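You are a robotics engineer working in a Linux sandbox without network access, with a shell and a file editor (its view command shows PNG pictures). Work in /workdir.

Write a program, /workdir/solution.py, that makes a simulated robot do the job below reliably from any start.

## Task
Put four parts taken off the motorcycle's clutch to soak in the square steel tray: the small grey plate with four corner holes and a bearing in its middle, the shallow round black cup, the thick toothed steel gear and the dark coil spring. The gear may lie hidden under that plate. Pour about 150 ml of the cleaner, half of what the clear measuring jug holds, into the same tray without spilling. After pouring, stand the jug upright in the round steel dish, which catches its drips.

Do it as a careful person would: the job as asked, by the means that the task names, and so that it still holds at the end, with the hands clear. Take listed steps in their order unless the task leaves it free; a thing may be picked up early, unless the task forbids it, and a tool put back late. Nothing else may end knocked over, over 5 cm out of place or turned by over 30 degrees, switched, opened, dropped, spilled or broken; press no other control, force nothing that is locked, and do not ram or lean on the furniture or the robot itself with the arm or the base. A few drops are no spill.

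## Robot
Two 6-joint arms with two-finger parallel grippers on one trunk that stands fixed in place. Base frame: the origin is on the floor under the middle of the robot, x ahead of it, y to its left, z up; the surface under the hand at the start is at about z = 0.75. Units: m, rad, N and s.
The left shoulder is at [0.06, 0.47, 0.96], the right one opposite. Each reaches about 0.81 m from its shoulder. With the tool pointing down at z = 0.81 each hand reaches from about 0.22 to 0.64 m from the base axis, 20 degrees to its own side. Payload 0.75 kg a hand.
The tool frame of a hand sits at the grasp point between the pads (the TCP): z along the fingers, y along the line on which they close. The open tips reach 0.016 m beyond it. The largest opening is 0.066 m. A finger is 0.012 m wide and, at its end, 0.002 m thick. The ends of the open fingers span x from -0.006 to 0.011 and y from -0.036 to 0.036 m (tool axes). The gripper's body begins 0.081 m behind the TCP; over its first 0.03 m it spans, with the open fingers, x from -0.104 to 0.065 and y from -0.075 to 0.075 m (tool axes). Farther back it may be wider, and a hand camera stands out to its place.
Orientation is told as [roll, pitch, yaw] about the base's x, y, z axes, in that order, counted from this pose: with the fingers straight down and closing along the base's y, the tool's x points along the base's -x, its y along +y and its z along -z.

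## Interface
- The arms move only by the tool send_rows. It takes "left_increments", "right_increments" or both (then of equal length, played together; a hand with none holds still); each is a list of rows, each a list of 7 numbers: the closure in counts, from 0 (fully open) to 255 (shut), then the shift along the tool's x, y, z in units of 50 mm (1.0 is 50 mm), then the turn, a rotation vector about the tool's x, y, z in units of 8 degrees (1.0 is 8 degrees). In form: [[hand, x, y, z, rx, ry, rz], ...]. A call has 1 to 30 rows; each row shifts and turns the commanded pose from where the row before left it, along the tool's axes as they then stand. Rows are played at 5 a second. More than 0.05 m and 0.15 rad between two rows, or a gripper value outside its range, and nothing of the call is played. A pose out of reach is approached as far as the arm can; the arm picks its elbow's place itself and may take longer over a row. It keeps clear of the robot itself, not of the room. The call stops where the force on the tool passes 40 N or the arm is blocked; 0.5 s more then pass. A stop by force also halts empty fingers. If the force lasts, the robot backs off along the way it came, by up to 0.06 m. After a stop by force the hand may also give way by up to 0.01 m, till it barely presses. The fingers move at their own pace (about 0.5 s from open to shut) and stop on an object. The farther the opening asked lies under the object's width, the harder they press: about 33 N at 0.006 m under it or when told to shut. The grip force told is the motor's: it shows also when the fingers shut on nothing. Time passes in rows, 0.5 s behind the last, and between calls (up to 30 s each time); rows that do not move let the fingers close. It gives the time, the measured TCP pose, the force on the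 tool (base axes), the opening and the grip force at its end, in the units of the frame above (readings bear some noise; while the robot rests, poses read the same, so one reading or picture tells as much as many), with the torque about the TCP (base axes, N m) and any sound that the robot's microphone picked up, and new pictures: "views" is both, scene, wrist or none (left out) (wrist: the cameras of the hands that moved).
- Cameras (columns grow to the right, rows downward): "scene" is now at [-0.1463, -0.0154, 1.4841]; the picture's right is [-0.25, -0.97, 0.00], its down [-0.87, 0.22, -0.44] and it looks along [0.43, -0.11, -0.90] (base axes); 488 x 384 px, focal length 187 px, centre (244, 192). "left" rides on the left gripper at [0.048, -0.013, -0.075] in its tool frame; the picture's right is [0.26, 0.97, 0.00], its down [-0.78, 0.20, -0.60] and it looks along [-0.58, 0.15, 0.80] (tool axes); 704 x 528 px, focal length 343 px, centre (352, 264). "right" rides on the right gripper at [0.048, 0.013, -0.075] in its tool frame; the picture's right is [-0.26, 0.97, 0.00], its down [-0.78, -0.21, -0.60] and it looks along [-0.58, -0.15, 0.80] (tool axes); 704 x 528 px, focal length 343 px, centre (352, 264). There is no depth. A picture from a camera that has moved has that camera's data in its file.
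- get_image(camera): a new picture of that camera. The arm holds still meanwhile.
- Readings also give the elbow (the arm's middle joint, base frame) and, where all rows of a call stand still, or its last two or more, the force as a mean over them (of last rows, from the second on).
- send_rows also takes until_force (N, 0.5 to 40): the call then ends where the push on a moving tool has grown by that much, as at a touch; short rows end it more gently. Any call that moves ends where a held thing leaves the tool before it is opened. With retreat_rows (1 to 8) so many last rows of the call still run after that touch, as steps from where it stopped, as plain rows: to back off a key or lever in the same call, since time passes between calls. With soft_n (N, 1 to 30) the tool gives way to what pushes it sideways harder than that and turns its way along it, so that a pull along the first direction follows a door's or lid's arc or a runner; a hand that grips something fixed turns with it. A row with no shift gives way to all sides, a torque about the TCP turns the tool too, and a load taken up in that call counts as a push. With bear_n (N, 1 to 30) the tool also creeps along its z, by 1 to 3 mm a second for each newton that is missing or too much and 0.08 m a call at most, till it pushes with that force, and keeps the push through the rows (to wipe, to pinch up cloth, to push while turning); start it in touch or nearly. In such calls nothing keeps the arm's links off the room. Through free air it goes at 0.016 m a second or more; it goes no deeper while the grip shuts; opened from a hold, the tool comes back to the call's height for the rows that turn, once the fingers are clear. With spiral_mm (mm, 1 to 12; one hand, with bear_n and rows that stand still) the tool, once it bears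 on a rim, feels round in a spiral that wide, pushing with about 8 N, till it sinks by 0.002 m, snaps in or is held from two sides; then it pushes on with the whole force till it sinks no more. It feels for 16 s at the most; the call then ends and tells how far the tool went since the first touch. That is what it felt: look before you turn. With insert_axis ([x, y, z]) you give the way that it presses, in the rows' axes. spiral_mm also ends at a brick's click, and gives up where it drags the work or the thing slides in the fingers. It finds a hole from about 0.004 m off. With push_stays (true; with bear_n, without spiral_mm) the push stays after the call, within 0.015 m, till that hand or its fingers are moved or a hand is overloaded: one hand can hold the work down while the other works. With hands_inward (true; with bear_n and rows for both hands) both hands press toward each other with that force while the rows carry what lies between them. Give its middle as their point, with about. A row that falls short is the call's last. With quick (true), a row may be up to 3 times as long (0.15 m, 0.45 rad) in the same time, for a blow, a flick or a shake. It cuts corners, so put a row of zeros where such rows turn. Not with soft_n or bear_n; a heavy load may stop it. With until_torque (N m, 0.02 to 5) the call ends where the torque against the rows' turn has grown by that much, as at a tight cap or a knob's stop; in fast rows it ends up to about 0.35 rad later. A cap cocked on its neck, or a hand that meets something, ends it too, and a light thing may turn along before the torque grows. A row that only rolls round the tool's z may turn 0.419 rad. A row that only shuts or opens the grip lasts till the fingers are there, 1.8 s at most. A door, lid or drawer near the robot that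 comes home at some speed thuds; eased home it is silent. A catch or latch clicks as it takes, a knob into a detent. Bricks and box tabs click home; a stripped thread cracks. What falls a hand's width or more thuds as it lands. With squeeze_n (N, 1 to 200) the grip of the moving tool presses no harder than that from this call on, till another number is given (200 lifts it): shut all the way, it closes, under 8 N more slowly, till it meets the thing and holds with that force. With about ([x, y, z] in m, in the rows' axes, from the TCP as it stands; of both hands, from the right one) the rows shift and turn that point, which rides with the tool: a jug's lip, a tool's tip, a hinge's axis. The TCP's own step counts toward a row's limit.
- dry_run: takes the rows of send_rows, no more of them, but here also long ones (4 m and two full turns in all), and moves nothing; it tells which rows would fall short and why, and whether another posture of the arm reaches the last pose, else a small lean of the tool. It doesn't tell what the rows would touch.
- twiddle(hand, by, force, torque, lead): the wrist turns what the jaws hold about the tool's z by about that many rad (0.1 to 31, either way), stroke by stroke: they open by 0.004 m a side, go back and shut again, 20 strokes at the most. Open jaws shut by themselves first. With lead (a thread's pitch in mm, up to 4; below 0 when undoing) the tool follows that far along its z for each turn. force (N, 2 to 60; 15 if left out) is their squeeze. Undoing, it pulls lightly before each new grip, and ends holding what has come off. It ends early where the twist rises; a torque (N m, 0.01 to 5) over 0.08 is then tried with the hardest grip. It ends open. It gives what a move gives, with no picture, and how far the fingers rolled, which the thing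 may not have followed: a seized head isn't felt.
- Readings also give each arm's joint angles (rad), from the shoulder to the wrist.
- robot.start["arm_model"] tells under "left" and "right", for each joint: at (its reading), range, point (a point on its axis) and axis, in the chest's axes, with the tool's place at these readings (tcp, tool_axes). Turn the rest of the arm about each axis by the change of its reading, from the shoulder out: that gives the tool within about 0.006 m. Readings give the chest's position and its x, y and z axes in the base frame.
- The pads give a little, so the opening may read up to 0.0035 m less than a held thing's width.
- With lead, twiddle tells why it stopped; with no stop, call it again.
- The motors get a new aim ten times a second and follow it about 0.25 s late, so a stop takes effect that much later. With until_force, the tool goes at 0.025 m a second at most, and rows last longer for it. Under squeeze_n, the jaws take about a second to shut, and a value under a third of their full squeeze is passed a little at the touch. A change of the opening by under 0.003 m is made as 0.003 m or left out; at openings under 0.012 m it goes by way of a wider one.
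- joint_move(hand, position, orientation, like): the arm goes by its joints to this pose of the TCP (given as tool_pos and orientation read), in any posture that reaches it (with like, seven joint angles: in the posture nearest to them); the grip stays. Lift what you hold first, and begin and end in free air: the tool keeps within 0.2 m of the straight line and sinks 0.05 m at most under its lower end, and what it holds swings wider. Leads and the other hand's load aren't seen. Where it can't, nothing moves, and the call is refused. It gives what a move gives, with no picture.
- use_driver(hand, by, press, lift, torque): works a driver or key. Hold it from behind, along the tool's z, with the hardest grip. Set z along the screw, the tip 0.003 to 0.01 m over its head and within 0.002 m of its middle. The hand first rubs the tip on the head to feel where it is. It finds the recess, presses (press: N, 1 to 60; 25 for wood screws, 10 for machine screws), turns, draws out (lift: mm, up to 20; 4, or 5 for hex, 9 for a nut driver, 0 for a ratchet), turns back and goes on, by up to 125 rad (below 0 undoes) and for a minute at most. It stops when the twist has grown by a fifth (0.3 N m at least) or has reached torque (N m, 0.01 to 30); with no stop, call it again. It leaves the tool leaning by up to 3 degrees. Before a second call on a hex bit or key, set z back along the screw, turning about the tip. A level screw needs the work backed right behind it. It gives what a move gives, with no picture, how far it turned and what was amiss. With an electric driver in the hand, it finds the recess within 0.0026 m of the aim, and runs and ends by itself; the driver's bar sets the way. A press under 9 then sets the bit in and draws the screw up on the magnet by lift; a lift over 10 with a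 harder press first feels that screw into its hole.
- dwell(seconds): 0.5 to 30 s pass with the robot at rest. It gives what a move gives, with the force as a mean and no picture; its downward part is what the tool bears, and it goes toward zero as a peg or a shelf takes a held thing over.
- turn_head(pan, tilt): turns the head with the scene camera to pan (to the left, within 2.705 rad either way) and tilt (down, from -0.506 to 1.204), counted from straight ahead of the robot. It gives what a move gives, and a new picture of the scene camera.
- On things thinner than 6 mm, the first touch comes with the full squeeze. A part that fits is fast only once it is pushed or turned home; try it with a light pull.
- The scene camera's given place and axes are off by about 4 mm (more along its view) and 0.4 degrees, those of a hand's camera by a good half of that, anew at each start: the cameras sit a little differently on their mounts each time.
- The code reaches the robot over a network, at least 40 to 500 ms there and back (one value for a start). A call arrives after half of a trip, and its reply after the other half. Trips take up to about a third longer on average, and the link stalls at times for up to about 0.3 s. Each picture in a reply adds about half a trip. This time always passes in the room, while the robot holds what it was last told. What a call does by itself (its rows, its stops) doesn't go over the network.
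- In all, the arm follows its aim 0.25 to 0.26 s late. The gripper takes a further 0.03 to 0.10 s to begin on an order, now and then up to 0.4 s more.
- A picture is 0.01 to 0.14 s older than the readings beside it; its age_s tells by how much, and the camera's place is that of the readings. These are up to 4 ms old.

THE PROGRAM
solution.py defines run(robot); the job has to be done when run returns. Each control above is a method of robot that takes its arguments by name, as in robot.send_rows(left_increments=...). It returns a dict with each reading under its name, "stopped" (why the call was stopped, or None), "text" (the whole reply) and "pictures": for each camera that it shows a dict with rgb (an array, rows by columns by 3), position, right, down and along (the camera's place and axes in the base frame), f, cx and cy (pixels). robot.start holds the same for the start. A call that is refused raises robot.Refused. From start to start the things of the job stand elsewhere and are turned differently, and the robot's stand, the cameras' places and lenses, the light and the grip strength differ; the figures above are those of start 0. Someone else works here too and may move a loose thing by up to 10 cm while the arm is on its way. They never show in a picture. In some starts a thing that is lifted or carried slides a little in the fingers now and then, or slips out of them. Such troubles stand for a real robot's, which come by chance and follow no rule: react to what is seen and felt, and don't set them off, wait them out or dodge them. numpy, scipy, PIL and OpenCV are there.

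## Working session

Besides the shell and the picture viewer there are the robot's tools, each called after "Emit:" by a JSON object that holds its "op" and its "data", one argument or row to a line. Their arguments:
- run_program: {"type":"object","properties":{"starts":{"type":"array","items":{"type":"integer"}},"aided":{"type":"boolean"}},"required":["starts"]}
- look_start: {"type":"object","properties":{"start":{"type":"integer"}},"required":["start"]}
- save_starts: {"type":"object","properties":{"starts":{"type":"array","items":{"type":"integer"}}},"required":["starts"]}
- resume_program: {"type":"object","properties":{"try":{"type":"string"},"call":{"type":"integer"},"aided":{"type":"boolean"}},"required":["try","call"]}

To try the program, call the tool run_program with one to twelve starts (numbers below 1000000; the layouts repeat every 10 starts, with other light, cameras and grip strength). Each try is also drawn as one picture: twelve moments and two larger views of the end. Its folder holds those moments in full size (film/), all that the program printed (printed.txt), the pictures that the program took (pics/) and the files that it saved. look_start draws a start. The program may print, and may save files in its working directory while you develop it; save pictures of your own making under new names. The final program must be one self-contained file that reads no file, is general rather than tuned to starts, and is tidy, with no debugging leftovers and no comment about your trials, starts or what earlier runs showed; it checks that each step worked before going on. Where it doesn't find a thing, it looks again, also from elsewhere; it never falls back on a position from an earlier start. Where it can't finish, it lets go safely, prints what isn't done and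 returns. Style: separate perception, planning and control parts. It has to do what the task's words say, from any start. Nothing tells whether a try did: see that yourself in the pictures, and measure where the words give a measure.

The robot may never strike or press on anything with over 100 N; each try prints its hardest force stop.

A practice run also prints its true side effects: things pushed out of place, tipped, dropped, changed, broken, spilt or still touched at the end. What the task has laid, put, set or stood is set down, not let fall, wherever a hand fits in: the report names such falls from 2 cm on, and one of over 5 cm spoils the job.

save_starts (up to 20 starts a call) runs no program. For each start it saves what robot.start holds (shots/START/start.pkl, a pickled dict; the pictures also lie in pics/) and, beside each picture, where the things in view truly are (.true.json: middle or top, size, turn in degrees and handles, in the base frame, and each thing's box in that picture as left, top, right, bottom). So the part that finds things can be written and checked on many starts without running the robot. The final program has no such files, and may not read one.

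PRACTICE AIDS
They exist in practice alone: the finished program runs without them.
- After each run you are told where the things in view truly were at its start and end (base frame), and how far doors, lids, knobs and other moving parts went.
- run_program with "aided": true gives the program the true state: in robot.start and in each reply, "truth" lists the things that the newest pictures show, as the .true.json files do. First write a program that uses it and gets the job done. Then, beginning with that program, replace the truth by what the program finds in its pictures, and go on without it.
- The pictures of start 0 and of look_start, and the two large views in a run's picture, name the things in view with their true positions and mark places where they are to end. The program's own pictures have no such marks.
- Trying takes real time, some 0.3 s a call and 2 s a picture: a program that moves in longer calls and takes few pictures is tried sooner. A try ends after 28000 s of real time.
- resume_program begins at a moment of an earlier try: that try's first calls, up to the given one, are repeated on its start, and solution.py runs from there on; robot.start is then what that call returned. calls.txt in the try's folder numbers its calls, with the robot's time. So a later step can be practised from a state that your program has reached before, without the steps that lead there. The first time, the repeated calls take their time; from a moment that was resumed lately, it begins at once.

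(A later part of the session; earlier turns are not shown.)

View /workdir/runs/040_start115/film.png

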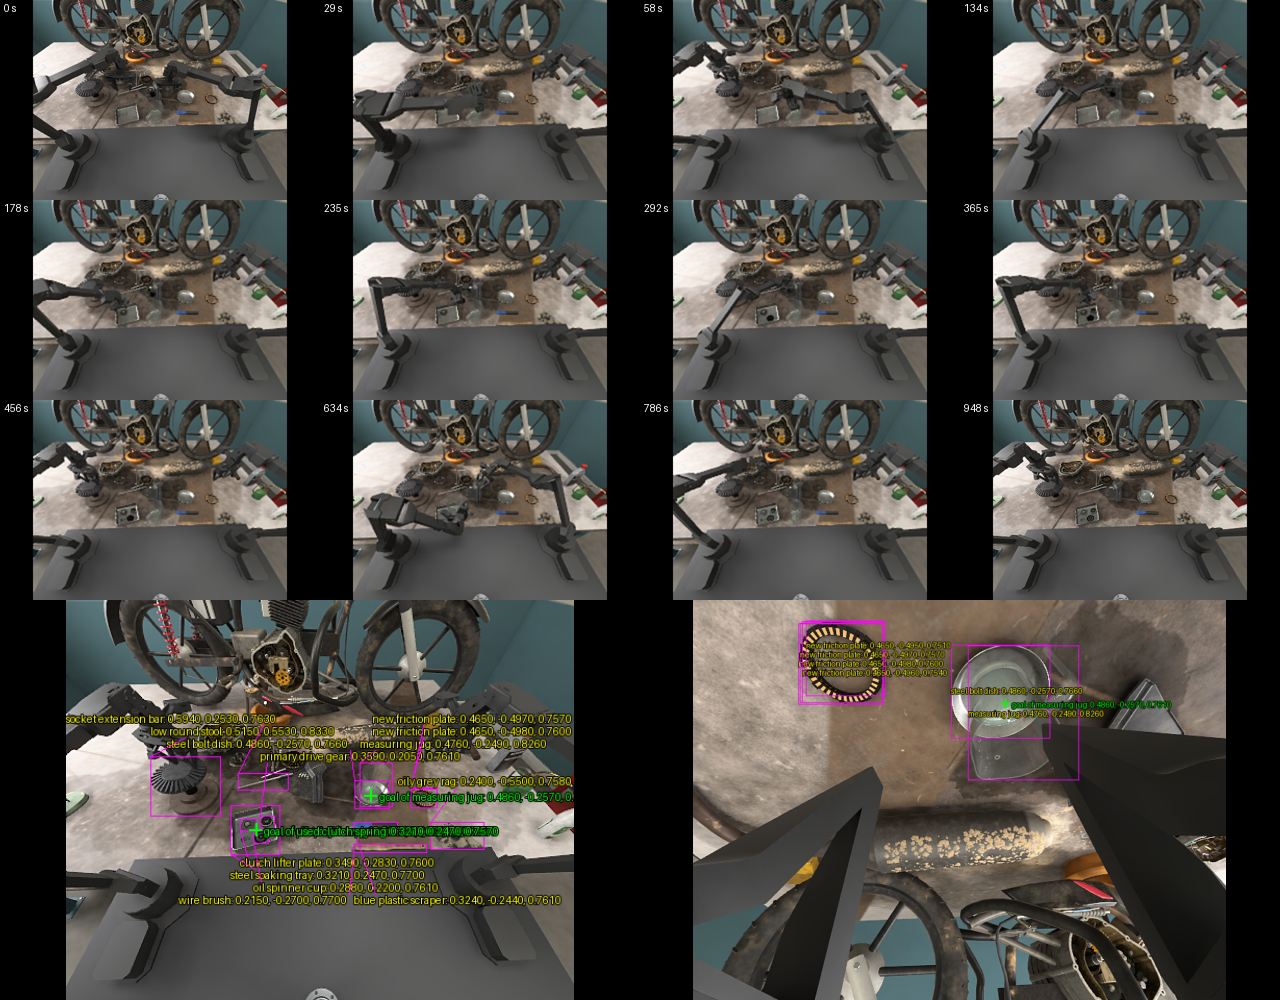

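View /tmp/d.png

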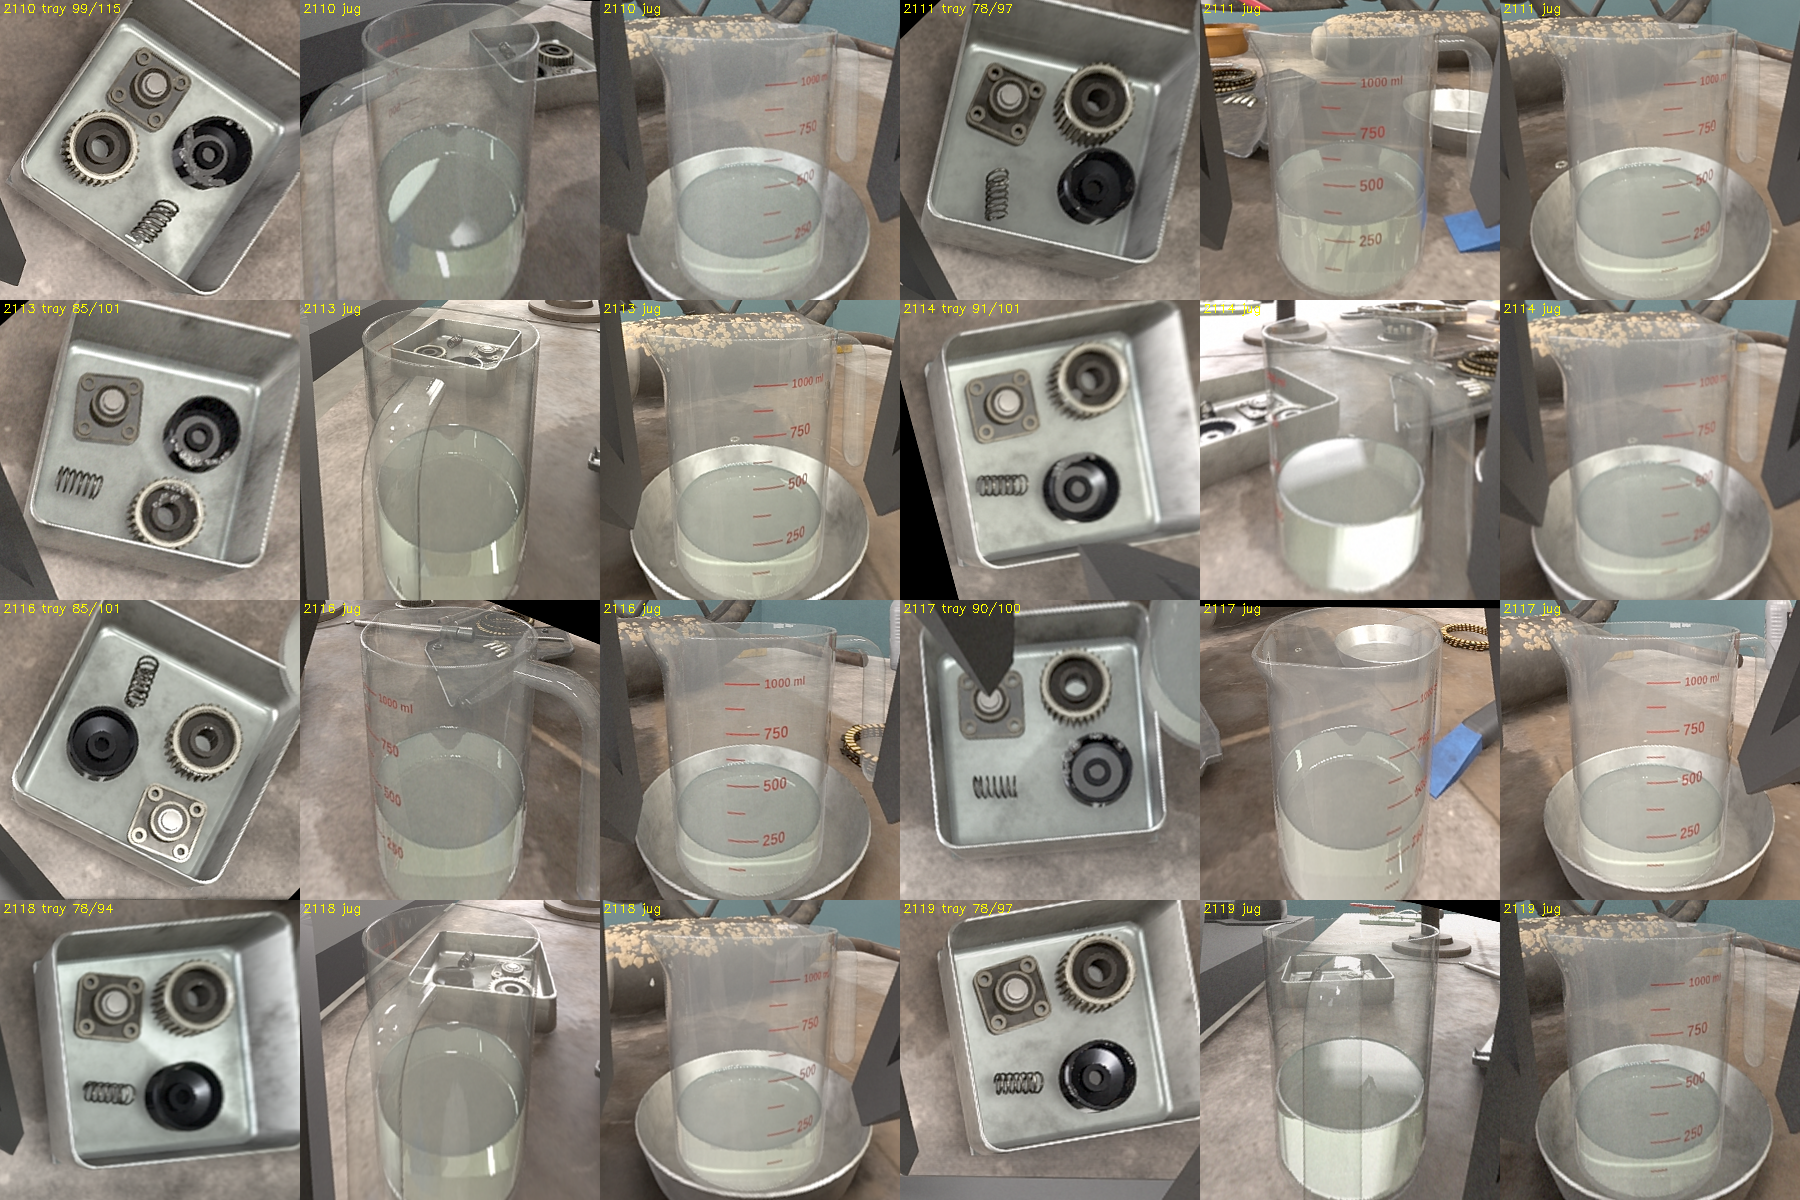

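```bash
cd /workdir; ls dev dev/src; wc -l dev/src/*; head -c 1500 runs/041_start2116/calls.txt; grep -n "left the hand" -r dev/src
```

```text
dev:
ba.py
ba_show.py
build.sh
check.py
design.py
devlog.py
e1.py
e2.py
e20.py
e21.py
e22.py
e3.py
e4.py
e5.py
e6.py
edit1.py
edit2.py
edit20.py
edit21.py
edit22.py
edit23.py
edit3.py
edit4.py
edit5.py
errfit.py
fric.py
layouts.pkl
lg
lib0.py
lib1.py
load.py
mk9.py
mont.py
o1.py
o2.py
o3.py
o4.py
p.py
pl
replay.py
sfm.py
sh.py
sol.py
src
src_022
src_028
src_030
src_035
src_037
src_039
src_bar
t1.py
t10.py
t2.py
t3.py
t4.py
t5.py
t6.py
t7.py
t8.py
t9.py
truths.py
u1.py
u2.py
u2b.py
u3.py
u4.py
u5.py
u6.py
u7.py
u8.py
v1.py
v2.py
v3.py
v4.py
v5.py
v6.py
v7.py
vol.py
w1.py
w10.py
w11.py
w12.py
w13.py
w14.py
w15.py
w16.py
w17.py
w18.py
w2.py
w20.py
w21.py
w22.py
w23.py
w24.py
w25.py
w26.py
w27.py
w28.py
w29.py
w3.py
w4.py
w5.py
w6.py
w7.py
w8.py
w9.py
x1.py
x10.py
x11.py
x2.py
x20.py
x21.py
x22.py
x23.py
x3.py
x4.py
x5.py
x6.py
x7.py
x8.py
x9.py

dev/src:
00_head.py
10_kin.py
20_view.py
30_find.py
40_world.py
50_plan.py
60_arm.py
70_job.py
  125 dev/src/00_head.py
  123 dev/src/10_kin.py
  176 dev/src/20_view.py
  305 dev/src/30_find.py
  198 dev/src/40_world.py
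  360 dev/src/50_plan.py
  210 dev/src/60_arm.py
  557 dev/src/70_job.py
 2054 total
1 1.5 s joint_move
2 3.1 s joint_move
3 5.0 s send_rows
4 5.1 s get_image
5 8.4 s send_rows
6 8.6 s get_image
7 12.1 s send_rows
8 12.2 s get_image
9 16.8 s send_rows
10 21.2 s send_rows
11 21.4 s get_image
12 25.3 s send_rows
13 25.4 s get_image
14 29.2 s send_rows
15 29.3 s get_image
16 32.5 s send_rows
17 32.6 s get_image
18 36.5 s send_rows
19 40.4 s send_rows
20 42.2 s send_rows
21 42.4 s get_image
22 45.7 s send_rows
23 45.8 s get_image
24 49.4 s send_rows
25 49.5 s get_image
26 54.1 s send_rows
27 58.5 s send_rows
28 58.6 s get_image
29 62.6 s send_rows
30 62.7 s get_image
31 66.5 s send_rows
32 66.6 s get_image
33 69.7 s send_rows
34 69.9 s get_image
35 74.0 s send_rows
36 78.1 s send_rows
37 111.2 s send_rows
38 111.3 s get_image
39 114.8 s send_rows
40 115.0 s get_image
41 119.5 s send_rows
42 119.6 s get_image
43 124.1 s send_rows
44 125.5 s send_rows
45 126.6 s send_rows
46 128.0 s send_rows
47 128.2 s get_image
48 129.8 s send_rows
49 134.7 s send_rows
50 136.8 s send_rows
51 137.8 s send_rows
52 138.9 s send_rows
53 140.4 s send_rows
54 143.0 s send_rows
55 144.1 s send_rows
56 149.7 s send_rows
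57 154.6 s send_rows
58 159.4 s send_rows
59 160.6 s send_rows
60 165.8 s send_rows
61 166.0 s get_image
62 172.1 s send_rows
63 173.8 s send_rows
64 175.8 s send_rows
65 177.3 s send_rows
66 180.1 s send_rows
67 181.6 s send_rows
68 184.8 s send_rows
69 184.9 s get_image
70 188.8 s send_rows
71 189.0 s get_image
72 191.6 s send_rows
73 191.7 s get_image
74 195.8 s send_dev/src/60_arm.py:94:            trouble = f'the {self.load.name} has left the hand'
```

```bash
cd /workdir; sed -n 1,260p dev/src/70_job.py
```

```text
# ======================================================================================
# Control: the job
# ======================================================================================

PARTS = ('plate', 'cup', 'gear', 'spring')
TO_POUR = 150.0     # ml

# Postures, the same for both arms, whose pictures cover the work area from many sides.
SURVEY = np.array([
    [0.57, 0.0, 1.92, 0.06, 1.5, 0.09], [0.12, 0.43, 1.31, 0.76, 1.77, 0.75], [0.82, 0.26, 1.58, 0.72, 0.57, 2.21],
    [1.24, 0.8, 0.65, -0.27, 1.89, -0.45], [1.11, 0.57, 1.21, -0.73, 1.7, -1.86], [1.46, 0.35, 1.35, -0.88, 1.22, -2.79],
    [1.26, 0.05, 1.79, -0.83, 0.71, -1.84]])
SWINGS = (0.0, -0.1, 0.1)       # by which the first and later overviews are turned aside
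FAINT = 0.6                     # the share of a thing's least fit that earns a closer look


@dataclass(frozen=True)
class Sight:
    """How to look at a thing: what has to be in the picture, and from how far and how steeply."""
    subject: np.ndarray
    distances: tuple
    elevations: tuple


SIGHTS = {
    **{name: Sight(rings((0.055, 0.01)), (0.15, 0.36), (0.75, 1.6)) for name in PARTS},
    'tray': Sight(rings((0.11, 0.04)), (0.2, 0.5), (0.6, 1.6)),
    'dish': Sight(rings((0.09, 0.03)), (0.2, 0.5), (0.5, 1.6)),
    'jug': Sight(rings((0.06, 0), (0.075, 0.145)), (0.2, 0.45), (0.25, 0.75)),
}
JUG_FROM_ABOVE = Sight(rings((0.085, 0.145)), (0.15, 0.35), (0.85, 1.6))


class Lookout:
    """Keeps the picture of the world up to date, with the cameras of the free hands."""

    def __init__(self, world, arms):
        self.world, self.arms = world, arms

    def free_arms(self):
        return [arm for arm in self.arms if arm.load is None]

    @property
    def holder(self):
        return next((arm for arm in self.arms if arm.load), None)

    def look_from(self, arm, posture, subject=None):
        """A picture from a posture, while what the other hand holds is kept still."""
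        if self.holder:
            self.holder.rest()
        arm.travel(posture)
        return arm.look(subject)

    def overview(self, swing=0.0):
        """Pictures of the whole work area, with the arms swung aside by an angle."""
        views = []
        for arm in self.free_arms():
            arm.set_grip(FULL_OPENING)
            views += [self.look_from(arm, posture) for posture in SURVEY + [swing, 0, 0, 0, 0, 0]]
            arm.park()
        return views

    def survey(self):
        """Calibrate the arms and note where all things seem to be."""
        views = []
        for swing in SWINGS:
            views += self.overview(swing)
            if np.median(calibrate([arm.camera for arm in self.arms], views, 0.09)) > 50:
                break
        for name in ('tray', 'dish', 'jug', 'plate', 'cup', 'spring'):
            self.search(name, views, WORK_AREA, FAINT)
        plate = self.world.things.get('plate')
        if plate is not None and plate.point[2] > FLOOR + 0.011:
            self.world.things['gear'] = standing(plate.point - 0.015 * UP)
        else:
            self.search('gear', views, WORK_AREA, FAINT)

    def leads(self, name, views, area, share):
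        """The poses at which a thing shows, best first, leaving out what is known to be something else."""
        feet = (FLOOR + 0.002, FLOOR + 0.017) if name in ('plate', 'cup', 'gear') else (FLOOR,)
        return [pose for pose, _ in sightings(name, views, area, feet, share)
                if name not in PARTS or self.world.distance(pose.point + 0.007 * UP, -1.0, (name,)) > 0.002]

    def search(self, name, views, area, share=1.0):
        """Note where a thing shows best. Tells whether it does."""
        leads = self.leads(name, views, area, share) if views else []
        if leads:
            self.world.put(name, leads[0])
        return bool(leads)

    def close_views(self, name, sight, count, seed=0):
        """Pictures of a thing from several sides, taken one by one by the nearest free hand."""
        pose = self.world.things[name]
        arm = min(self.free_arms(), key=lambda free: norm(pose.point - free.limb.base.point))
        for other in self.free_arms():
            if other is not arm:
                other.park()
        arm.set_grip(FULL_OPENING)
        yield from self.views_by(arm, name, sight, count, seed)

    def views_by(self, arm, name, sight, count, seed=0):
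        subject = self.world.things[name].carry(sight.subject)
        for posture in viewpoints(self.world, arm.camera, subject, count, sight.distances, sight.elevations, seed):
            yield self.look_from(arm, posture, subject.mean(0))

    def locate(self, name):
        """Find a thing from close by: where it was last seen, or else where an overview hints at it. Gives the pictures of it."""
        leads = last_seen = [self.world.things[name]] if name in self.world.things else []
        for seed, swing in enumerate(SWINGS):
            if seed:
                leads = self.leads(name, self.overview(swing), WORK_AREA, FAINT)[:3] + last_seen
            for lead in leads:
                views = self.confirm(name, lead, seed)
                if views:
                    return views
        if name in PARTS:
            self.world.things.pop(name, None)
        raise Stuck(f'the {name} is not to be seen')

    def confirm(self, name, lead, seed):
        """Close pictures that show a thing about a lead, with the thing in their middle; or None."""
        self.world.put(name, lead)
        for _ in range(2):
            aim = self.world.things[name].point
            views = list(self.close_views(name, SIGHTS[name], 3, seed))
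            if name == 'jug':
                views += self.close_views(name, JUG_FROM_ABOVE, 2, seed)
            if not self.search(name, views, around(aim, 0.13)):
                break
            if norm(self.world.things[name].point - aim) < 0.025:
                return views
        return None

    def note_neighbours(self, name, views):
        """Bring up to date the parts that lie open to view beside a part."""
        things = self.world.things
        for other in PARTS:
            if other != name and other in things and norm(things[other].point - things[name].point) < 0.08:
                if self.world.distance(things[other].point + 0.022 * UP, -1.0, (other,)) > 0.002:
                    self.search(other, views, around(things[other].point, 0.025))

    def unmoved(self, name, views):
        """The pose at which the pictures show a thing, half hidden as it may be, if it is still where it was."""
        last = self.world.things[name]
        pose, fit = refit(name, views, last)
        if name == 'tray':      # slid along a side, it still half fits where it was
            pose, fit = max([(pose, fit), *sightings(name, views, around(last.point, 0.11), (FLOOR,), 1.0)], key=fit_of)
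        return pose if fit > 0.8 * APPEARANCE[name].least_fit and norm(pose.point - last.point) < 0.01 else None

    def watch(self, name, worker):
        """Whether a thing is still where it was, as the other hand sees it."""
        watcher, = (arm for arm in self.arms if arm is not worker)
        views, seen = [], None
        for view in self.views_by(watcher, name, SIGHTS[name], 2):
            views.append(view)
            seen = self.unmoved(name, views)
            if seen:
                break
        watcher.park()
        return seen is not None

    def gauge(self, holder, seed=0):
        """See how the jug sits in the hand. Gives the millilitres in it, if they can be read."""
        for more, least_fit in enumerate((0.24, 0.22, 0.2, 0.18)):
            views, hands = [], []
            for view in self.close_views('jug', SIGHTS['jug'], 3, 4 * seed + more):
                views.append(view)
                hands.append(holder.tool)
            for view, hand in zip(views, hands):
                view.pose = holder.tool @ hand.inverse() @ view.pose    # as if the hand had not crept meanwhile
            pinch = holder.tool.carry(HANDLE_SPOT[None])[0]
            pose, fit = refit_jug(views, holder.tool @ holder.load.seat, pinch) if views else (None, 0.0)
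            if fit > least_fit:
                holder.load = replace(holder.load, seat=holder.tool.inverse() @ pose)
                self.world.things['jug'] = pose
                return jug_contents(views, pose)
        raise Stuck('the jug is not to be seen in the hand')

    def measure(self, holder):
        """The millilitres in the held jug, read from new sides till two readings agree."""
        readings = []
        for seed in range(5):
            readings += filter(None, [self.gauge(holder, seed)])
            if self.world.things['jug'].tilt() > ASKEW:
                raise Stuck('the jug hangs askew')
            pairs = [pair for pair in itertools.combinations(readings, 2) if np.ptp(pair) < 7]
            if pairs:
                return np.mean(pairs)
        if not readings:
            raise Stuck('the level in the jug cannot be read')
        return np.median(readings)


class Job:
    """The steps of the job. Each can be begun again after a mishap, and goes on from what it then finds."""

    def __init__(self, robot):
        self.robot, self.world = robot, World()
        self.arms = [Arm(robot, side, self.world) for side in SHOULDER]
        self.lookout = Lookout(self.world, self.arms)
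        self.origin = None          # from where the thing in the hand was taken
        self.failed_headings = {name: [] for name in PARTS}
        self.full_readings = []     # ml in the jug before anything is poured
        self.pouring_begun = False
        self.poured = 0.0           # ml

    @property
    def holder(self):
        return self.lookout.holder

    def prepare(self):
        for arm in self.arms:
            arm.jump(PARKED[1])
        self.lookout.survey()

    # ---- taking and setting down

    def take(self, arm, plan):
        """Come up to a thing, see that it is still there, and close the fingers on it."""
        load, name = plan.load, plan.load.name
        before = load.outlook(plan.tool)
        arm.set_grip(FULL_OPENING if name in PARTS else load.opening)
        arm.travel(arm.limb.solve(before.shifted(0.04 * load.by_handle * UP + 0.01 * UP), plan.bend))
        arm.settle(arm.glide(before))
        if name in PARTS:
            seen = self.lookout.unmoved(name, [arm.look()])
        else:
            seen = self.lookout.watch(name, arm) and self.world.things[name]
        if not seen:
            raise Stuck(f'the {name} has been moved')
        shift = seen.point - self.world.things[name].point
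        tool = plan.tool.shifted(shift)
        self.world.things[name] = self.origin = self.world.things[name].shifted(shift)
        arm.set_grip(load.opening)
        if self.safely(arm.reach, tool, load.stand_off(tool)):
            arm.set_grip(0)
            if load.least_width < arm.width < load.width + 0.006:
                return arm.hold(load)
        self.let_go(arm, load)
        if name in PARTS:
            self.failed_headings[name].append(bearing(tool.axes[:, 2]))
        raise Stuck(f'the fingers missed the {name}')

    def lift(self, arm, height):
        """Raise the load straight up, till its lowest point is at a height."""
        lowest = self.world.things[arm.load.name].carry(HULLS[arm.load.name])[:, 2].min()
        arm.settle(arm.glide(arm.tool.shifted((height - lowest) * UP), pace=SLOW * 2), 0.004)

    def set_down(self, arm, tool):
        """Lower the load till the hand is at a pose, open the fingers and leave."""
        arm.settle(arm.glide(tool.shifted(0.02 * UP)), 0.002)
        arm.glide(tool, pace=SLOW, touching=True)
        self.let_go(arm, arm.load)

    def let_go(self, arm, load):
        here = arm.tool
        clear = load.stand_off(here)
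        arm.hold(None)
        arm.set_grip(load.opening)
```

```bash
cd /workdir; cat dev/src/60_arm.py; cat dev/src/00_head.py
```

```text
# ======================================================================================
# Control: one arm
# ======================================================================================

ROW_SHIFT, ROW_TURN, ROWS_A_CALL = 0.05, np.radians(8), 30      # units of a row, and the longest call
FAST, STEADY, SLOW = 1.0, 0.4, 0.12                             # paces, as shares of the longest row


class Stopped(Exception):
    """A move ended early."""


def grip_counts(opening):
    return int(np.clip(round((FULL_OPENING - opening) / 0.00026), 0, 255))


class Arm:
    """Moves one arm along joint paths, making up for the friction in its joints."""

    STILL = np.array([0.6, 0.6, 1.0, 2.5, 2.0, 3.0]) * 1e-3     # joint errors too small to act on

    def __init__(self, robot, side, world):
        self.robot, self.side, self.world = robot, side, world
        self.limb, self.told = world.limbs[side], Limb(side)    # as calibrated, and as the robot takes it to be
        self.camera = Camera(self.limb, robot.start)
        self.grip, self.load = 0, None
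        self.extra_lag = {1: np.zeros(6), -1: np.zeros(6)}      # learned, for each way a joint can move
        self.unladen_lag = self.extra_lag
        self._take(robot.start)
        self._aim_at_reading()

    @property
    def joints(self):
        return self.limb.posture

    @property
    def tool(self):
        return self.limb.tool(self.joints)

    @property
    def width(self):
        return self.limb.opening

    def _take(self, reply):
        self.reply = reply
        for side, limb in self.world.limbs.items():
            limb.posture, limb.opening = read_joints(reply, side), reply[side + '_width']
        if self.load:
            self.world.things[self.load.name] = self.tool @ self.load.seat

    def _aim_at_reading(self):
        self.aim, self.aim_pose = self.joints, read_tool(self.reply, self.side)
        self.straining = np.zeros(6)    # the way in which each joint's aim pulls against its friction
        self.resting = self.joints      # where the arm was when its aims were last eased

    def _usual_lag(self, joints, way):
        """By how much each joint rests off its aim after moving this way."""
        reach = norm((self.told.links(joints)[1] - SHOULDER[self.side])[:2])
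        if way > 0:
            return np.array([-3, -10 + 30 * reach, -2, -7, -4, -4]) * 1e-3
        return np.array([3, 14 + 62 * reach, 14, 6, 5, 5]) * 1e-3

    def _aims_for(self, path):
        """Joint aims that make the arm run along the path, and the way each joint moves last."""
        aims, reached, ways = [self.aim], self.joints, np.zeros(6)
        for goal in path:
            aim = aims[-1]
            for way in (1, -1):
                moving = way * (goal - reached) > self.STILL
                aim = np.where(moving, goal - self._usual_lag(goal, way) - self.extra_lag[way], aim)
                reached, ways = np.where(moving, goal, reached), np.where(moving, way, ways)
            aims.append(np.clip(aim, JOINT_LOW + 0.005, JOINT_HIGH - 0.005))
        return np.array(aims), ways

    def _paced(self, aims, pace):
        """The aims spaced out as rows, in runs of one call each that start and end gently."""
        poses = self.told.tool(aims)
        turns = norm(rotation_vector(transposed(poses.axes[:-1]) @ poses.axes[1:]))
        steps = np.max([norm(np.diff(poses.point, axis=0)) / 0.045, turns / 0.135, np.abs(np.diff(aims, axis=0)).max(1) / 0.25], 0)
        way = np.r_[0, np.cumsum(steps + 1e-9)]
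        rows = int(np.ceil(way[-1] / pace * 1.3)) + 1
        calls = int(np.ceil(rows / ROWS_A_CALL))
        rows = int(np.ceil(rows / calls))
        speed = np.minimum(1, np.minimum(np.arange(rows) + 0.5, rows - 0.5 - np.arange(rows)) / (0.2 * rows))
        for call in range(calls):
            marks = (call + np.cumsum(speed) / speed.sum()) * way[-1] / calls
            yield np.stack([np.interp(marks, way, joint) for joint in aims.T], 1)

    def _send(self, rows, **options):
        reply = self.robot.send_rows(**{self.side + '_increments': rows}, **options)
        self._take(reply)
        trouble = reply['stopped'] or next((key for key in reply if 'out of reach' in key), None)
        if self.load and self.width < self.load.least_width:
            trouble = f'the {self.load.name} has left the hand'
            self.hold(None)
        if trouble:
            self._aim_at_reading()
            raise Stopped(trouble)

    def _play(self, aims):
        rows = []
        for aim in aims:
            pose = self.told.tool(aim)
            step = self.aim_pose.inverse() @ pose
            rows.append([self.grip, *(step.point / ROW_SHIFT).tolist(), *(rotation_vector(step.axes) / ROW_TURN).tolist()])
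            self.aim, self.aim_pose = aim, pose
        self._send(rows)

    def follow(self, path, pace=FAST, touching=False):
        """Run along a path. Where the hand may touch something, its lag is not learned from."""
        aims, ways = self._aims_for(np.atleast_2d(path))
        for run in self._paced(aims, pace):
            self._play(run)
        self.straining = np.where(ways, ways, self.straining)
        if not touching:
            for way in (1, -1):
                lag = self.joints - self.aim - self._usual_lag(self.joints, way)
                self.extra_lag[way] = np.where(ways == way, np.clip(lag, -0.04, 0.04), self.extra_lag[way])

    def rest(self):
        """Keep the arm from creeping while it holds still: ease its aims to the middle of the joints' friction."""
        slack = (self._usual_lag(self.joints, -1) - self._usual_lag(self.joints, 1)) / 2
        if self.straining.any():
            excess = self.straining * slack
        elif norm(self.tool.point - self.limb.tool(self.resting).point) > 0.0007:
            excess = np.clip(3 * (self.joints - self.resting), -slack / 2, slack / 2)
        else:
            return
        self._play(np.linspace(self.aim, self.aim - excess, 3)[1:])
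        self.straining, self.resting = np.zeros(6), self.joints

    def settle(self, joints, tolerance=0.0012, tries=4):
        """Work off what is left of the error at a posture."""
        for _ in range(tries):
            if norm(self.tool.point - self.limb.tool(joints).point) < tolerance:
                break
            self.follow(joints, STEADY)

    def travel(self, goal):
        """Go to a posture through free air."""
        if np.isnan(goal).any():
            raise Stuck(f'the {self.side} arm cannot reach there')
        if bend_of(goal) != bend_of(self.joints):
            self.rebend(bend_of(goal))
        self.follow(free_path(self.world, self.limb, self.joints, goal, self.width))

    def glide(self, *goals, pace=STEADY, touching=False):
        """Take the tool straight through poses. Gives the posture of the last one."""
        path = tool_line(self.limb, self.joints, *goals)
        if path is None:
            raise Stuck(f'the {self.side} arm cannot reach along a straight line')
        self.follow(path, pace, touching)
        return path[-1]

    def reach(self, tool, stand_off):
        """Bring the tool to a pose exactly, slowly and from one side. Tells whether it got there."""
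        approach = tool.towards(stand_off, [0.9, 0.5])
        for tolerance in (0.003, 0.0035, 0.005):
            self.glide(approach[0], approach[1], pace=SLOW)
            there = self.glide(tool, pace=SLOW, touching=True)
            if norm(self.tool.point - tool.point) < 0.008:
                self.settle(there, 0.0018, tries=2)
            if norm(self.tool.point - tool.point) < tolerance:
                return True
        return False

    def park(self):
        if np.abs(self.joints - PARKED[1]).max() > 0.1:
            self.travel(PARKED[1])

    def rebend(self, bend):
        """Bend the wrist to its other side, high above everything."""
        self.travel(PARKED[-bend])
        self.jump(PARKED[bend])

    def jump(self, joints):
        """Let the robot move the joints itself; the aim is then known exactly."""
        pose = self.told.tool(joints)
        angles = Rotation.from_matrix(pose.axes @ FINGERS_DOWN).as_euler('xyz')
        reply = self.robot.joint_move(hand=self.side, position=pose.point.tolist(), orientation=angles.tolist(),
                                      like=np.insert(joints, 2, 0).tolist())
        self._take(reply)
        self.aim, self.aim_pose = joints, pose
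        if reply['stopped']:
            self._aim_at_reading()
            raise Stopped(reply['stopped'])

        if grip_counts(opening) != self.grip:
            self.grip = grip_counts(opening)
            self._send([[self.grip, 0, 0, 0, 0, 0, 0]] * 3)

    def hold(self, load):
        """Note what is in the hand from now on. The lag learned under a load is dropped with it."""
        if self.load is None:
            self.unladen_lag = self.extra_lag
        self.load, self.extra_lag = load, dict(self.unladen_lag)

    def wait(self, seconds):
        self._take(self.robot.dwell(seconds=seconds))

    def look(self, subject=None):
        """A picture with the other arm masked out, except where that is behind the subject."""
        picture = self.robot.get_image(camera=self.side)['pictures'][self.side]
        centres, radii = self.world.other_arm(self.limb)
        eye = self.camera.pose(self.joints).point
        hiding = norm(centres - eye) - radii < (np.inf if subject is None else norm(subject - eye))
        return View(self.camera, picture, bend_of(self.joints), self.width, (centres[hiding], radii[hiding]))


"""Put four clutch parts into the steel tray, pour 150 ml of cleaner over them, stand the jug in the dish.

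The file has five parts: geometry, kinematics, perception, planning and control. Lengths are in
metres and angles in radians, in the robot's base frame unless a name says otherwise.
"""
import copy
import itertools
from dataclasses import dataclass, replace

import cv2
import numpy as np
from scipy.spatial import cKDTree
from scipy.spatial.transform import Rotation

# ======================================================================================
# Geometry: frames, and the dimensions of the robot and of the things of the job
# ======================================================================================

UP = np.array([0.0, 0.0, 1.0])
FLOOR = 0.75                    # the surface that the things lie on
CLUTTER_TOP = 0.795             # tools and parts that lie about stay below this
DECK_FRONT, DECK_TOP = 0.18, 0.835
WORK_AREA = (0.19, 0.78, -0.48, 0.46)   # x from, x to, y from, y to


def turn(axis, angle):
    """Rotation matrices about x (0), y (1) or z (2) for any array of angles."""
    angle = np.asarray(angle, float)
    i, j = (axis + 1) % 3, (axis + 2) % 3
    matrix = np.zeros(angle.shape + (3, 3))
    matrix[..., axis, axis] = 1
    matrix[..., i, i] = matrix[..., j, j] = np.cos(angle)
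    matrix[..., j, i] = np.sin(angle)
    matrix[..., i, j] = -np.sin(angle)
    return matrix


def rotation(vector):
    return Rotation.from_rotvec(vector).as_matrix()


def rotation_vector(matrix):
    return Rotation.from_matrix(matrix).as_rotvec()


def transposed(matrix):
    return np.swapaxes(matrix, -1, -2)


def apply(matrix, vector):
    return np.einsum('...ij,...j->...i', matrix, vector)


def norm(vector):
    return np.linalg.norm(vector, axis=-1)


def unit(vector):
    return vector / np.maximum(norm(vector), 1e-9)[..., None]


def wrap(angle):
    return (angle + np.pi) % (2 * np.pi) - np.pi


def bearing(vector):
    return np.arctan2(vector[..., 1], vector[..., 0])


def along(heading):
    """Level unit vectors that point in these headings."""
    return np.stack([np.cos(heading), np.sin(heading), np.zeros_like(heading)], -1)


def at_height(point, z):
    return np.array([point[0], point[1], z])


def combinations(*ranges):
    """One flat array for each range, running through all their combinations."""
    return [grid.ravel() for grid in np.meshgrid(*ranges, indexing='ij')]


@dataclass
class Pose:
    """A frame, or an array of frames: origin and axes (as columns)."""
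    point: np.ndarray
    axes: np.ndarray

    def __matmul__(self, other):
        return Pose(self.point + apply(self.axes, other.point), self.axes @ other.axes)

    def __getitem__(self, index):
        return Pose(self.point[index], self.axes[index])

    def inverse(self):
        return Pose(-apply(transposed(self.axes), self.point), transposed(self.axes))

    def shifted(self, shift):
        return Pose(self.point + shift, self.axes)

    def backed_off(self, distance):
        return self.shifted(-np.asarray(distance)[..., None] * self.axes[..., 2])

    def carry(self, points):
        """Points given in this frame, in the outer frame."""
        return self.point[..., None, :] + points @ transposed(self.axes)

    def towards(self, other, fractions):
        """Frames on the straight way to another one."""
        fractions = np.asarray(fractions)[:, None]
        spin = rotation_vector(self.axes.T @ other.axes)
        return Pose(self.point + fractions * (other.point - self.point), self.axes @ rotation(fractions * spin))

    def heading(self):
        return bearing(self.axes[..., 0])

    def tilt(self):
        return np.arccos(np.clip(self.axes[..., 2, 2], -1, 1))


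def standing(point, heading=0.0):
    return Pose(np.asarray(point, float), turn(2, heading))
```

```bash
cd /workdir; ls runs/041_start2116/pics | grep png | tr '\n' ' '; echo; ls runs/040_start106/pics | grep png | tr '\n' ' '; echo; ls runs/041_start2116/film; grep -l "left the hand" runs/*/printed.txt | while read f; do echo $f $(grep "left the hand" $f | head -3 | cut -c1-100); done; cat dev/mont.py
```

```text
000_left.png 000_right.png 000_scene.png 004_left.png 007_left.png 010_left.png 014_left.png 016_left.png 019_left.png 021_left.png 027_right.png 029_right.png 032_right.png 036_right.png 038_right.png 041_right.png 043_right.png 049_left.png 051_left.png 054_left.png 060_left.png 078_right.png 087_left.png 090_left.png 092_left.png 094_left.png 097_left.png 099_left.png 106_left.png 118_left.png 120_left.png 122_left.png 125_left.png 127_left.png 129_left.png 137_left.png 150_right.png 158_left.png 160_left.png 162_left.png 164_left.png 167_left.png 169_left.png 172_left.png 185_right.png 193_left.png 195_left.png 198_left.png 200_left.png 202_left.png 204_left.png 211_left.png 223_right.png 234_left.png 237_left.png 239_left.png 241_left.png 243_left.png 245_left.png 247_left.png 249_left.png 251_left.png 255_right.png 257_right.png 259_right.png 261_right.png 263_right.png 265_right.png 267_right.png 270_right.png 280_left.png 290_left.png 292_left.png 294_left.png 300_left.png 304_left.png 306_left.png 308_left.png 310_left.png 313_left.png 315_left.png 317_left.png 328_left.png 330_left.png 334_left.png 336_left.png 338_left.png 341_left.png 343_left.png 354_left.png 356_left.png 358_left.png 360_left.png 362_left.png 364_left.png 371_left.png 375_left.png 377_left.png 379_left.png 392_right.png 394_right.png 396_right.png 398_right.png 400_right.png 
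000_left.png 000_right.png 000_scene.png 004_left.png 007_left.png 009_left.png 013_left.png 016_left.png 018_left.png 021_left.png 026_right.png 029_right.png 031_right.png 035_right.png 038_right.png 040_right.png 043_right.png 049_left.png 051_left.png 054_left.png 062_left.png 080_right.png 090_left.png 093_left.png 095_left.png 097_left.png 099_left.png 102_left.png 111_left.png 123_left.png 125_left.png 127_left.png 130_left.png 132_left.png 134_left.png 142_left.png 153_right.png 161_left.png 164_left.png 166_left.png 168_left.png 170_left.png 172_left.png 180_left.png 191_right.png 200_left.png 202_left.png 204_left.png 206_left.png 208_left.png 211_left.png 219_left.png 230_right.png 239_left.png 241_left.png 243_left.png 245_left.png 247_left.png 250_left.png 252_left.png 254_left.png 256_left.png 259_right.png 261_right.png 263_right.png 266_right.png 268_right.png 270_right.png 272_right.png 274_right.png 282_left.png 291_left.png 294_left.png 296_left.png 302_left.png 306_left.png 308_left.png 311_left.png 313_left.png 315_left.png 318_left.png 321_left.png 332_left.png 334_left.png 337_left.png 340_left.png 342_left.png 345_left.png 347_left.png 358_left.png 360_left.png 363_left.png 366_left.png 368_left.png 371_left.png 373_left.png 384_left.png 387_left.png 389_left.png 391_left.png 394_left.png 396_left.png 398_left.png 409_left.png 411_left.png 414_left.png 417_left.png 419_left.png 421_left.png 424_left.png 434_left.png 436_left.png 438_left.png 441_left.png 443_left.png 445_left.png 451_left.png 456_left.png 460_left.png 462_left.png 474_right.png 476_right.png 478_right.png 480_right.png 482_right.png 
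00_0s.png
01_29s.png
02_59s.png
03_120s.png
04_155s.png
05_199s.png
06_262s.png
07_329s.png
08_410s.png
09_510s.png
10_635s.png
11_783s.png
runs/014_start2/printed.txt soak cup: the cup has left the hand
runs/022_start31/printed.txt soak plate: the plate has left the hand
runs/027_start48/printed.txt soak plate: the plate has left the hand
runs/032_start70/printed.txt -0.081 0.012 0.0 trouble the jug has left the hand -0.084 0.018 0.0 trouble the jug has left the hand -0.08 0.012 0.13 trouble the jug has left the hand
runs/032_start76/printed.txt -0.078 0.012 0.0 trouble the jug has left the hand -0.084 0.018 0.0 trouble the jug has left the hand -0.084 0.012 0.13 trouble the jug has left the hand
runs/033_start76/printed.txt <run_path>.Stopped: the jug has left the hand
runs/034_start78/printed.txt soak plate: the plate has left the hand
runs/034_start85/printed.txt soak plate: the plate has left the hand
runs/038_start81/printed.txt soak plate: the plate has left the hand
runs/040_start106/printed.txt soak cup: the cup has left the hand
runs/041_start2116/printed.txt soak cup: the cup has left the hand
import sys,cv2,numpy as np
def mont(files,cols,w=None,labels=None):
    ims=[cv2.imread(f) if isinstance(f,str) else f for f in files]
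    if w is None: w=max(i.shape[1] for i in ims)
    ims=[cv2.resize(i,(w,int(i.shape[0]*w/i.shape[1])),interpolation=cv2.INTER_AREA if w<i.shape[1] else cv2.INTER_CUBIC) for i in ims]
    h=max(i.shape[0] for i in ims)
    rows=(len(ims)+cols-1)//cols
    M=np.zeros((rows*h,cols*w,3),np.uint8)
    for k,i in enumerate(ims):
        r,c=divmod(k,cols); M[r*h:r*h+i.shape[0],c*w:c*w+w]=i
        l=labels[k] if labels else (files[k][-24:] if isinstance(files[k],str) else str(k))
        cv2.putText(M,l,(c*w+3,r*h+12),0,0.4,(0,255,255),1)
    return M
if __name__=='__main__':
    cv2.imwrite(sys.argv[1],mont(sys.argv[4:],int(sys.argv[2]),int(sys.argv[3])))
```

```bash
cd /workdir; sed -n 260,557p dev/src/70_job.py
```

```text
        arm.set_grip(load.opening)
        if load.by_handle:
            self.leave_handle(arm, load, clear)
        else:
            arm.glide(here, clear, clear.shifted(0.015 * UP), pace=SLOW * 2, touching=True)

    def leave_handle(self, arm, load, clear):
        """Draw the fingers out of the handle, and rise only once they shut on nothing."""
        for further in (0, 0.02, 0.04):
            arm.glide(clear.backed_off(further), pace=SLOW, touching=True)
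            arm.set_grip(0)
            free = arm.width < load.least_width
            arm.set_grip(load.opening)
            if free:
                break
        arm.glide(arm.tool.shifted(0.05 * UP), pace=SLOW * 2, touching=True)

    # ---- the parts

    def soak(self, name):
        if self.holder is None:
            if 'tray' not in self.world.things:
                self.lookout.locate('tray')
            views = self.lookout.locate(name)
            if self.world.in_tray(name):
                return
            self.lookout.note_neighbours(name, views)
            self.take(*self.choose_pick(name, views))
        self.place_part(self.holder)
        self.lookout.locate(name)
        if not self.world.in_tray(name):
            raise Stuck(f'the {name} is not in the tray')

    def parts_in_tray(self):
        views = self.lookout.locate('tray')
        return [name for name in PARTS if name in self.world.things and self.world.in_tray(name) and self.lookout.unmoved(name, views)]

    def choose_pick(self, name, views):
        """The hand for a part, and its plan: the nearer hand, unless it cannot take the part or put it in the tray."""
        part = self.world.things[name]
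        clutter = clutter_map(views, part)
        for arm in sorted(self.arms, key=lambda arm: norm(self.world.things['tray'].point + part.point - 2 * arm.limb.base.point)):
            self.park_free_arms(but=arm)
            plan = plan_pick(self.world, arm.limb, name, clutter, self.failed_headings[name])
            if plan.load and plan_place(self.world, arm.limb, plan.load).merit > 0:
                return arm, plan
        raise Stuck(f'no hand can bring the {name} to the tray')

    def place_part(self, arm):
        self.lift(arm, CARRY_HEIGHT['part'])
        for _ in range(3):
            plan = plan_place(self.world, arm.limb, arm.load)
            if plan.merit <= 0:
                raise Stuck(f'no room for the {arm.load.name} in the tray')
            self.carry_over(arm, plan.tool @ arm.load.seat, CARRY_HEIGHT['part'])
            if self.lookout.watch('tray', arm):
                return self.set_down(arm, plan.tool)
            self.lookout.locate('tray')
            self.park_free_arms()
        raise Stuck('the tray does not stay in its place')

    def carry_over(self, arm, pose, height):
        """Bring the load to hover over a pose, with its lowest point at a height."""
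        lowest = pose.carry(HULLS[arm.load.name])[:, 2].min()
        self.carry(arm, plan_carry(self.world, arm.limb, arm.joints, arm.load, pose.shifted((height - lowest) * UP)))

    def carry(self, arm, plan, pace=STEADY, touching=False):
        if plan.merit <= 0:
            raise Stuck(f'no free way for the {arm.load.name}')
        arm.follow(plan.path, pace, touching)

    def park_free_arms(self, but=None):
        for arm in self.lookout.free_arms():
            if arm is not but:
                arm.park()

    # ---- the jug

    def take_jug(self, steps):
        """Lift the jug by its handle, after turning it if the handle is in no good place for the steps to come."""
        for name in ('tray', 'dish'):
            self.lookout.locate(name)
        for _ in range(3):
            views = self.lookout.locate('jug')
            self.note_full(jug_contents(views, self.world.things['jug']))
            self.park_free_arms()
            arm, plan = self.choose_jug_grip(steps)
            if plan.merit > 0.1:
                self.take(arm, plan)
                self.lift(arm, CARRY_HEIGHT['jug'])
                self.note_full(self.steady(arm))
                return
            self.turn_jug(steps[0])
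        raise Stuck('no grip on the handle serves')

    def steady(self, arm):
        """See how the jug sits in the hand, and right it if it leans far. Gives the millilitres in it, if they can be read."""
        contents = self.lookout.gauge(arm)
        for _ in range(3):
            jug = self.world.things['jug']
            if jug.tilt() < 1.7 * ASKEW:
                return contents
            self.park_free_arms()
            self.lift(arm, CARRY_HEIGHT['jug'] - 0.01)
            righted = arm.load.tool_for(standing(CARRY_HEIGHT['jug'] * UP, jug.heading()))
            arm.glide(Pose(at_height(arm.tool.point, righted.point[2]), righted.axes))
            contents = self.lookout.gauge(arm)
        raise Stuck('the jug cannot be held upright')

    def choose_jug_grip(self, steps):
        """The hand for the jug, and its plan: one that can do all the steps, or else the first of them."""
        for count in range(len(steps), 0, -1):
            arm, plan = self.best_hand(lambda limb: plan_jug_grip(self.world, limb, steps[:count]))
            if plan.merit > 0.1:
                break
        return arm, plan

    def best_hand(self, planner):
        return max(((arm, planner(arm.limb)) for arm in self.arms), key=lambda pair: pair[1].merit)

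    def turn_jug(self, step):
        """Turn the jug by its rim, where it stands, till a hand can take its handle for a step."""
        jug = self.world.things['jug']
        merits = np.max([handle_merits(self.world, arm.limb, jug.point, step) for arm in self.arms], 0)
        merits *= 1 - 0.15 * np.abs(wrap(JUG_HEADINGS - jug.heading()))
        for best in np.argsort(-merits)[:min(6, np.count_nonzero(merits))]:
            arm, plan = self.best_hand(lambda limb: plan_rim_grip(self.world, limb, JUG_HEADINGS[best]))
            if plan.merit > 0:
                return self.turn_by_rim(arm, plan, JUG_HEADINGS[best])
        raise Stuck('the jug cannot be turned')

    def turn_by_rim(self, arm, plan, heading):
        self.take(arm, plan)
        try:
            self.carry(arm, plan_rim_turn(self.world, arm.limb, arm.joints, arm.load, heading), 2 * SLOW, touching=True)
            arm.glide(arm.load.tool_for(standing(self.origin.point, heading)), pace=SLOW, touching=True)
        finally:
            self.let_go(arm, plan.load)

    def return_jug(self, arm, worths=1.0):
        """Stand the jug where it was taken from, at the best of its headings, or else in the dish."""
        self.park_free_arms()
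        foot = self.origin.point
        plan = plan_set_jug(self.world, arm.limb, arm.joints, arm.load, foot, worths)
        if plan.merit <= 0:
            self.lookout.locate('dish')
            self.park_free_arms()
            foot, plan = dish_spot(self.world), plan_stand(self.world, arm.limb, arm.joints, arm.load)
        self.carry(arm, plan)
        self.lower_jug(arm, foot)

    def bring_jug(self, place, steps):
        """Carry the jug to the tray or the dish for the first of some steps. Gives the pose that it is to hover at."""
        for _ in range(5):
            if self.holder is None:
                self.take_jug(steps)
            arm, (other,) = self.holder, self.lookout.free_arms()
            other.park()
            if not arm.load.by_handle or swung(arm.load.seat):
                self.put_back()
                continue
            plan = steps[0](self.world, arm.limb, arm.joints, arm.load)
            if plan.merit <= 0:
                self.return_jug(arm, 0.02 + handle_merits(self.world, other.limb, self.origin.point, steps[0]))
                continue
            self.carry(arm, plan)
            if self.lookout.watch(place, arm):
                return plan.tool @ plan.load.seat
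            arm.follow(plan.path[::-1], STEADY)
            self.lookout.locate(place)
            self.steady(arm)
        raise Stuck(f'the jug cannot be brought to the {place}')

    def pour(self):
        """Pour in portions, reading the jug between them, till the amount is reached."""
        upright = self.bring_jug('tray', (plan_pour, plan_stand))
        arm, seat, tilt = self.holder, None, 0.0
        for _ in range(8):
            width, contents = arm.width, self.lookout.measure(arm)
            self.note_full(contents)
            self.poured = np.median(self.full_readings) - contents
            missing = TO_POUR - self.poured
            if missing < 10:
                return
            if seat is None or slid(seat, arm.load.seat):
                seat, tilt = arm.load.seat, tilt_retaining(contents - max(missing - 35, missing / 3))
            else:
                tilt += tilt_retaining(contents - missing) - tilt_retaining(contents)
            arm.load = replace(arm.load, seat=seat)
            self.pour_portion(arm, width, upright, tilt_retaining(contents) - 0.1, min(tilt, STEEPEST_POUR))
        raise Stuck('the amount was not reached')

    def note_full(self, contents):
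        if contents is not None and not self.pouring_begun:
            self.full_readings.append(contents)

    def pour_portion(self, arm, width, upright, dry_tilt, tilt):
        """See that the tray is there, tip the jug to just short of flowing, tip on slowly, let it run and right it."""
        if not self.lookout.watch('tray', arm):
            raise Stuck('the tray has been moved')
        self.pouring_begun = True
        try:
            for stage, pace in ((dry_tilt / 2, STEADY), (dry_tilt, STEADY), (tilt, SLOW)):
                if arm.width > width + 0.002 or swung(arm.load.seat):
                    raise Stuck('the jug has slid in the fingers')
                self.tip(arm, upright, stage, pace)
            arm.wait(5)
        finally:
            if arm.load:
                self.tip(arm, upright, 0.0, STEADY)

    def tip(self, arm, upright, tilt, pace):
        poses = tipped(upright, np.linspace((arm.tool @ arm.load.seat).tilt(), tilt, 8))
        arm.glide(*(arm.load.tool_for(poses[i]) for i in range(1, 8)), pace=pace)

    def lower_jug(self, arm, foot):
        """Stand the hovering jug on a spot."""
        self.steady(arm)
        self.park_free_arms()
        heading = self.world.things['jug'].heading()
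        if standing_merit(self.world, arm.limb, arm.joints, arm.load, standing(foot, heading)) < -0.15:
            raise Stuck('the jug has slid in the fingers')
        arm.glide(arm.load.tool_for(standing(at_height(foot, CARRY_HEIGHT['jug'] - 0.01), heading)))
        self.set_down(arm, arm.load.tool_for(standing(foot - 0.002 * UP, heading)))

    def stand_jug(self):
        if self.holder is None and self.stands_in_dish():
            return
        self.bring_jug('dish', (plan_stand,))
        self.lower_jug(self.holder, dish_spot(self.world))
        if not self.stands_in_dish():
            raise Stuck('the jug does not stand in the dish')

    def stands_in_dish(self):
        views = self.lookout.locate('jug')
        jug, _ = refit_jug(views, self.world.things['jug'])
        if 'dish' not in self.world.things or not self.lookout.unmoved('dish', views):
            self.lookout.locate('dish')
        return norm((jug.point - self.world.things['dish'].point)[:2]) < 0.02 and jug.tilt() < 0.08

    # ---- mishaps

    def persist(self, step, *arguments, tries=5):
        """Do a step, beginning it again after each mishap. Tells whether it was done."""
        for _ in range(tries):
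            try:
                step(*arguments)
                return True
            except (Stuck, Stopped, self.robot.Refused) as trouble:
                print(f'{" ".join((step.__name__, *arguments))}: {trouble}')
                self.safely(self.draw_back)
        self.safely(self.put_back)
        return False

    def safely(self, step, *arguments):
        """Do a step once. Gives what it gives, or None after a mishap."""
        try:
            return step(*arguments)
        except (Stuck, Stopped, self.robot.Refused) as trouble:
            print(f'{step.__name__}: {trouble}')

    def draw_back(self):
        """Get the hands up and the free ones out of the way, and see to a jug in the hand."""
        with_jug = self.holder and self.holder.load.by_handle
        if with_jug:
            self.lift(self.holder, CARRY_HEIGHT['jug'])
        for arm in self.lookout.free_arms():
            if self.world.headroom(arm.limb, arm.joints) < 0:
                arm.glide(arm.tool.shifted(0.04 * UP), touching=True)
            arm.park()
        if with_jug:
            self.steady(self.holder)

    def put_back(self):
        """Set down what is still held, where it was taken from."""
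        arm = self.holder
        if arm and arm.load.by_handle:
            self.return_jug(arm)
        elif arm:
            self.carry_over(arm, self.origin, CARRY_HEIGHT['jug'])
            self.set_down(arm, arm.load.tool_for(self.origin))


def run(robot):
    job = Job(robot)
    if not job.persist(job.prepare, tries=2):
        print('Not done: everything; the arms could not look over the work area.')
        return
    for name in PARTS:
        job.persist(job.soak, name)
    soaking = job.safely(job.parts_in_tray) or ()
    undone = [f'the {name} is not in the tray' for name in PARTS if name not in soaking and not job.persist(job.soak, name, tries=3)]
    if not job.persist(job.pour):
        undone.append(f'only about {job.poured:.0f} ml of the cleaner are known to be poured')
    if not job.persist(job.stand_jug):
        undone.append('the jug is not in the dish')
    job.safely(job.park_free_arms)
    print('Not done: ' + '; '.join(undone) if undone else f'Done, with about {job.poured:.0f} ml poured.')
```

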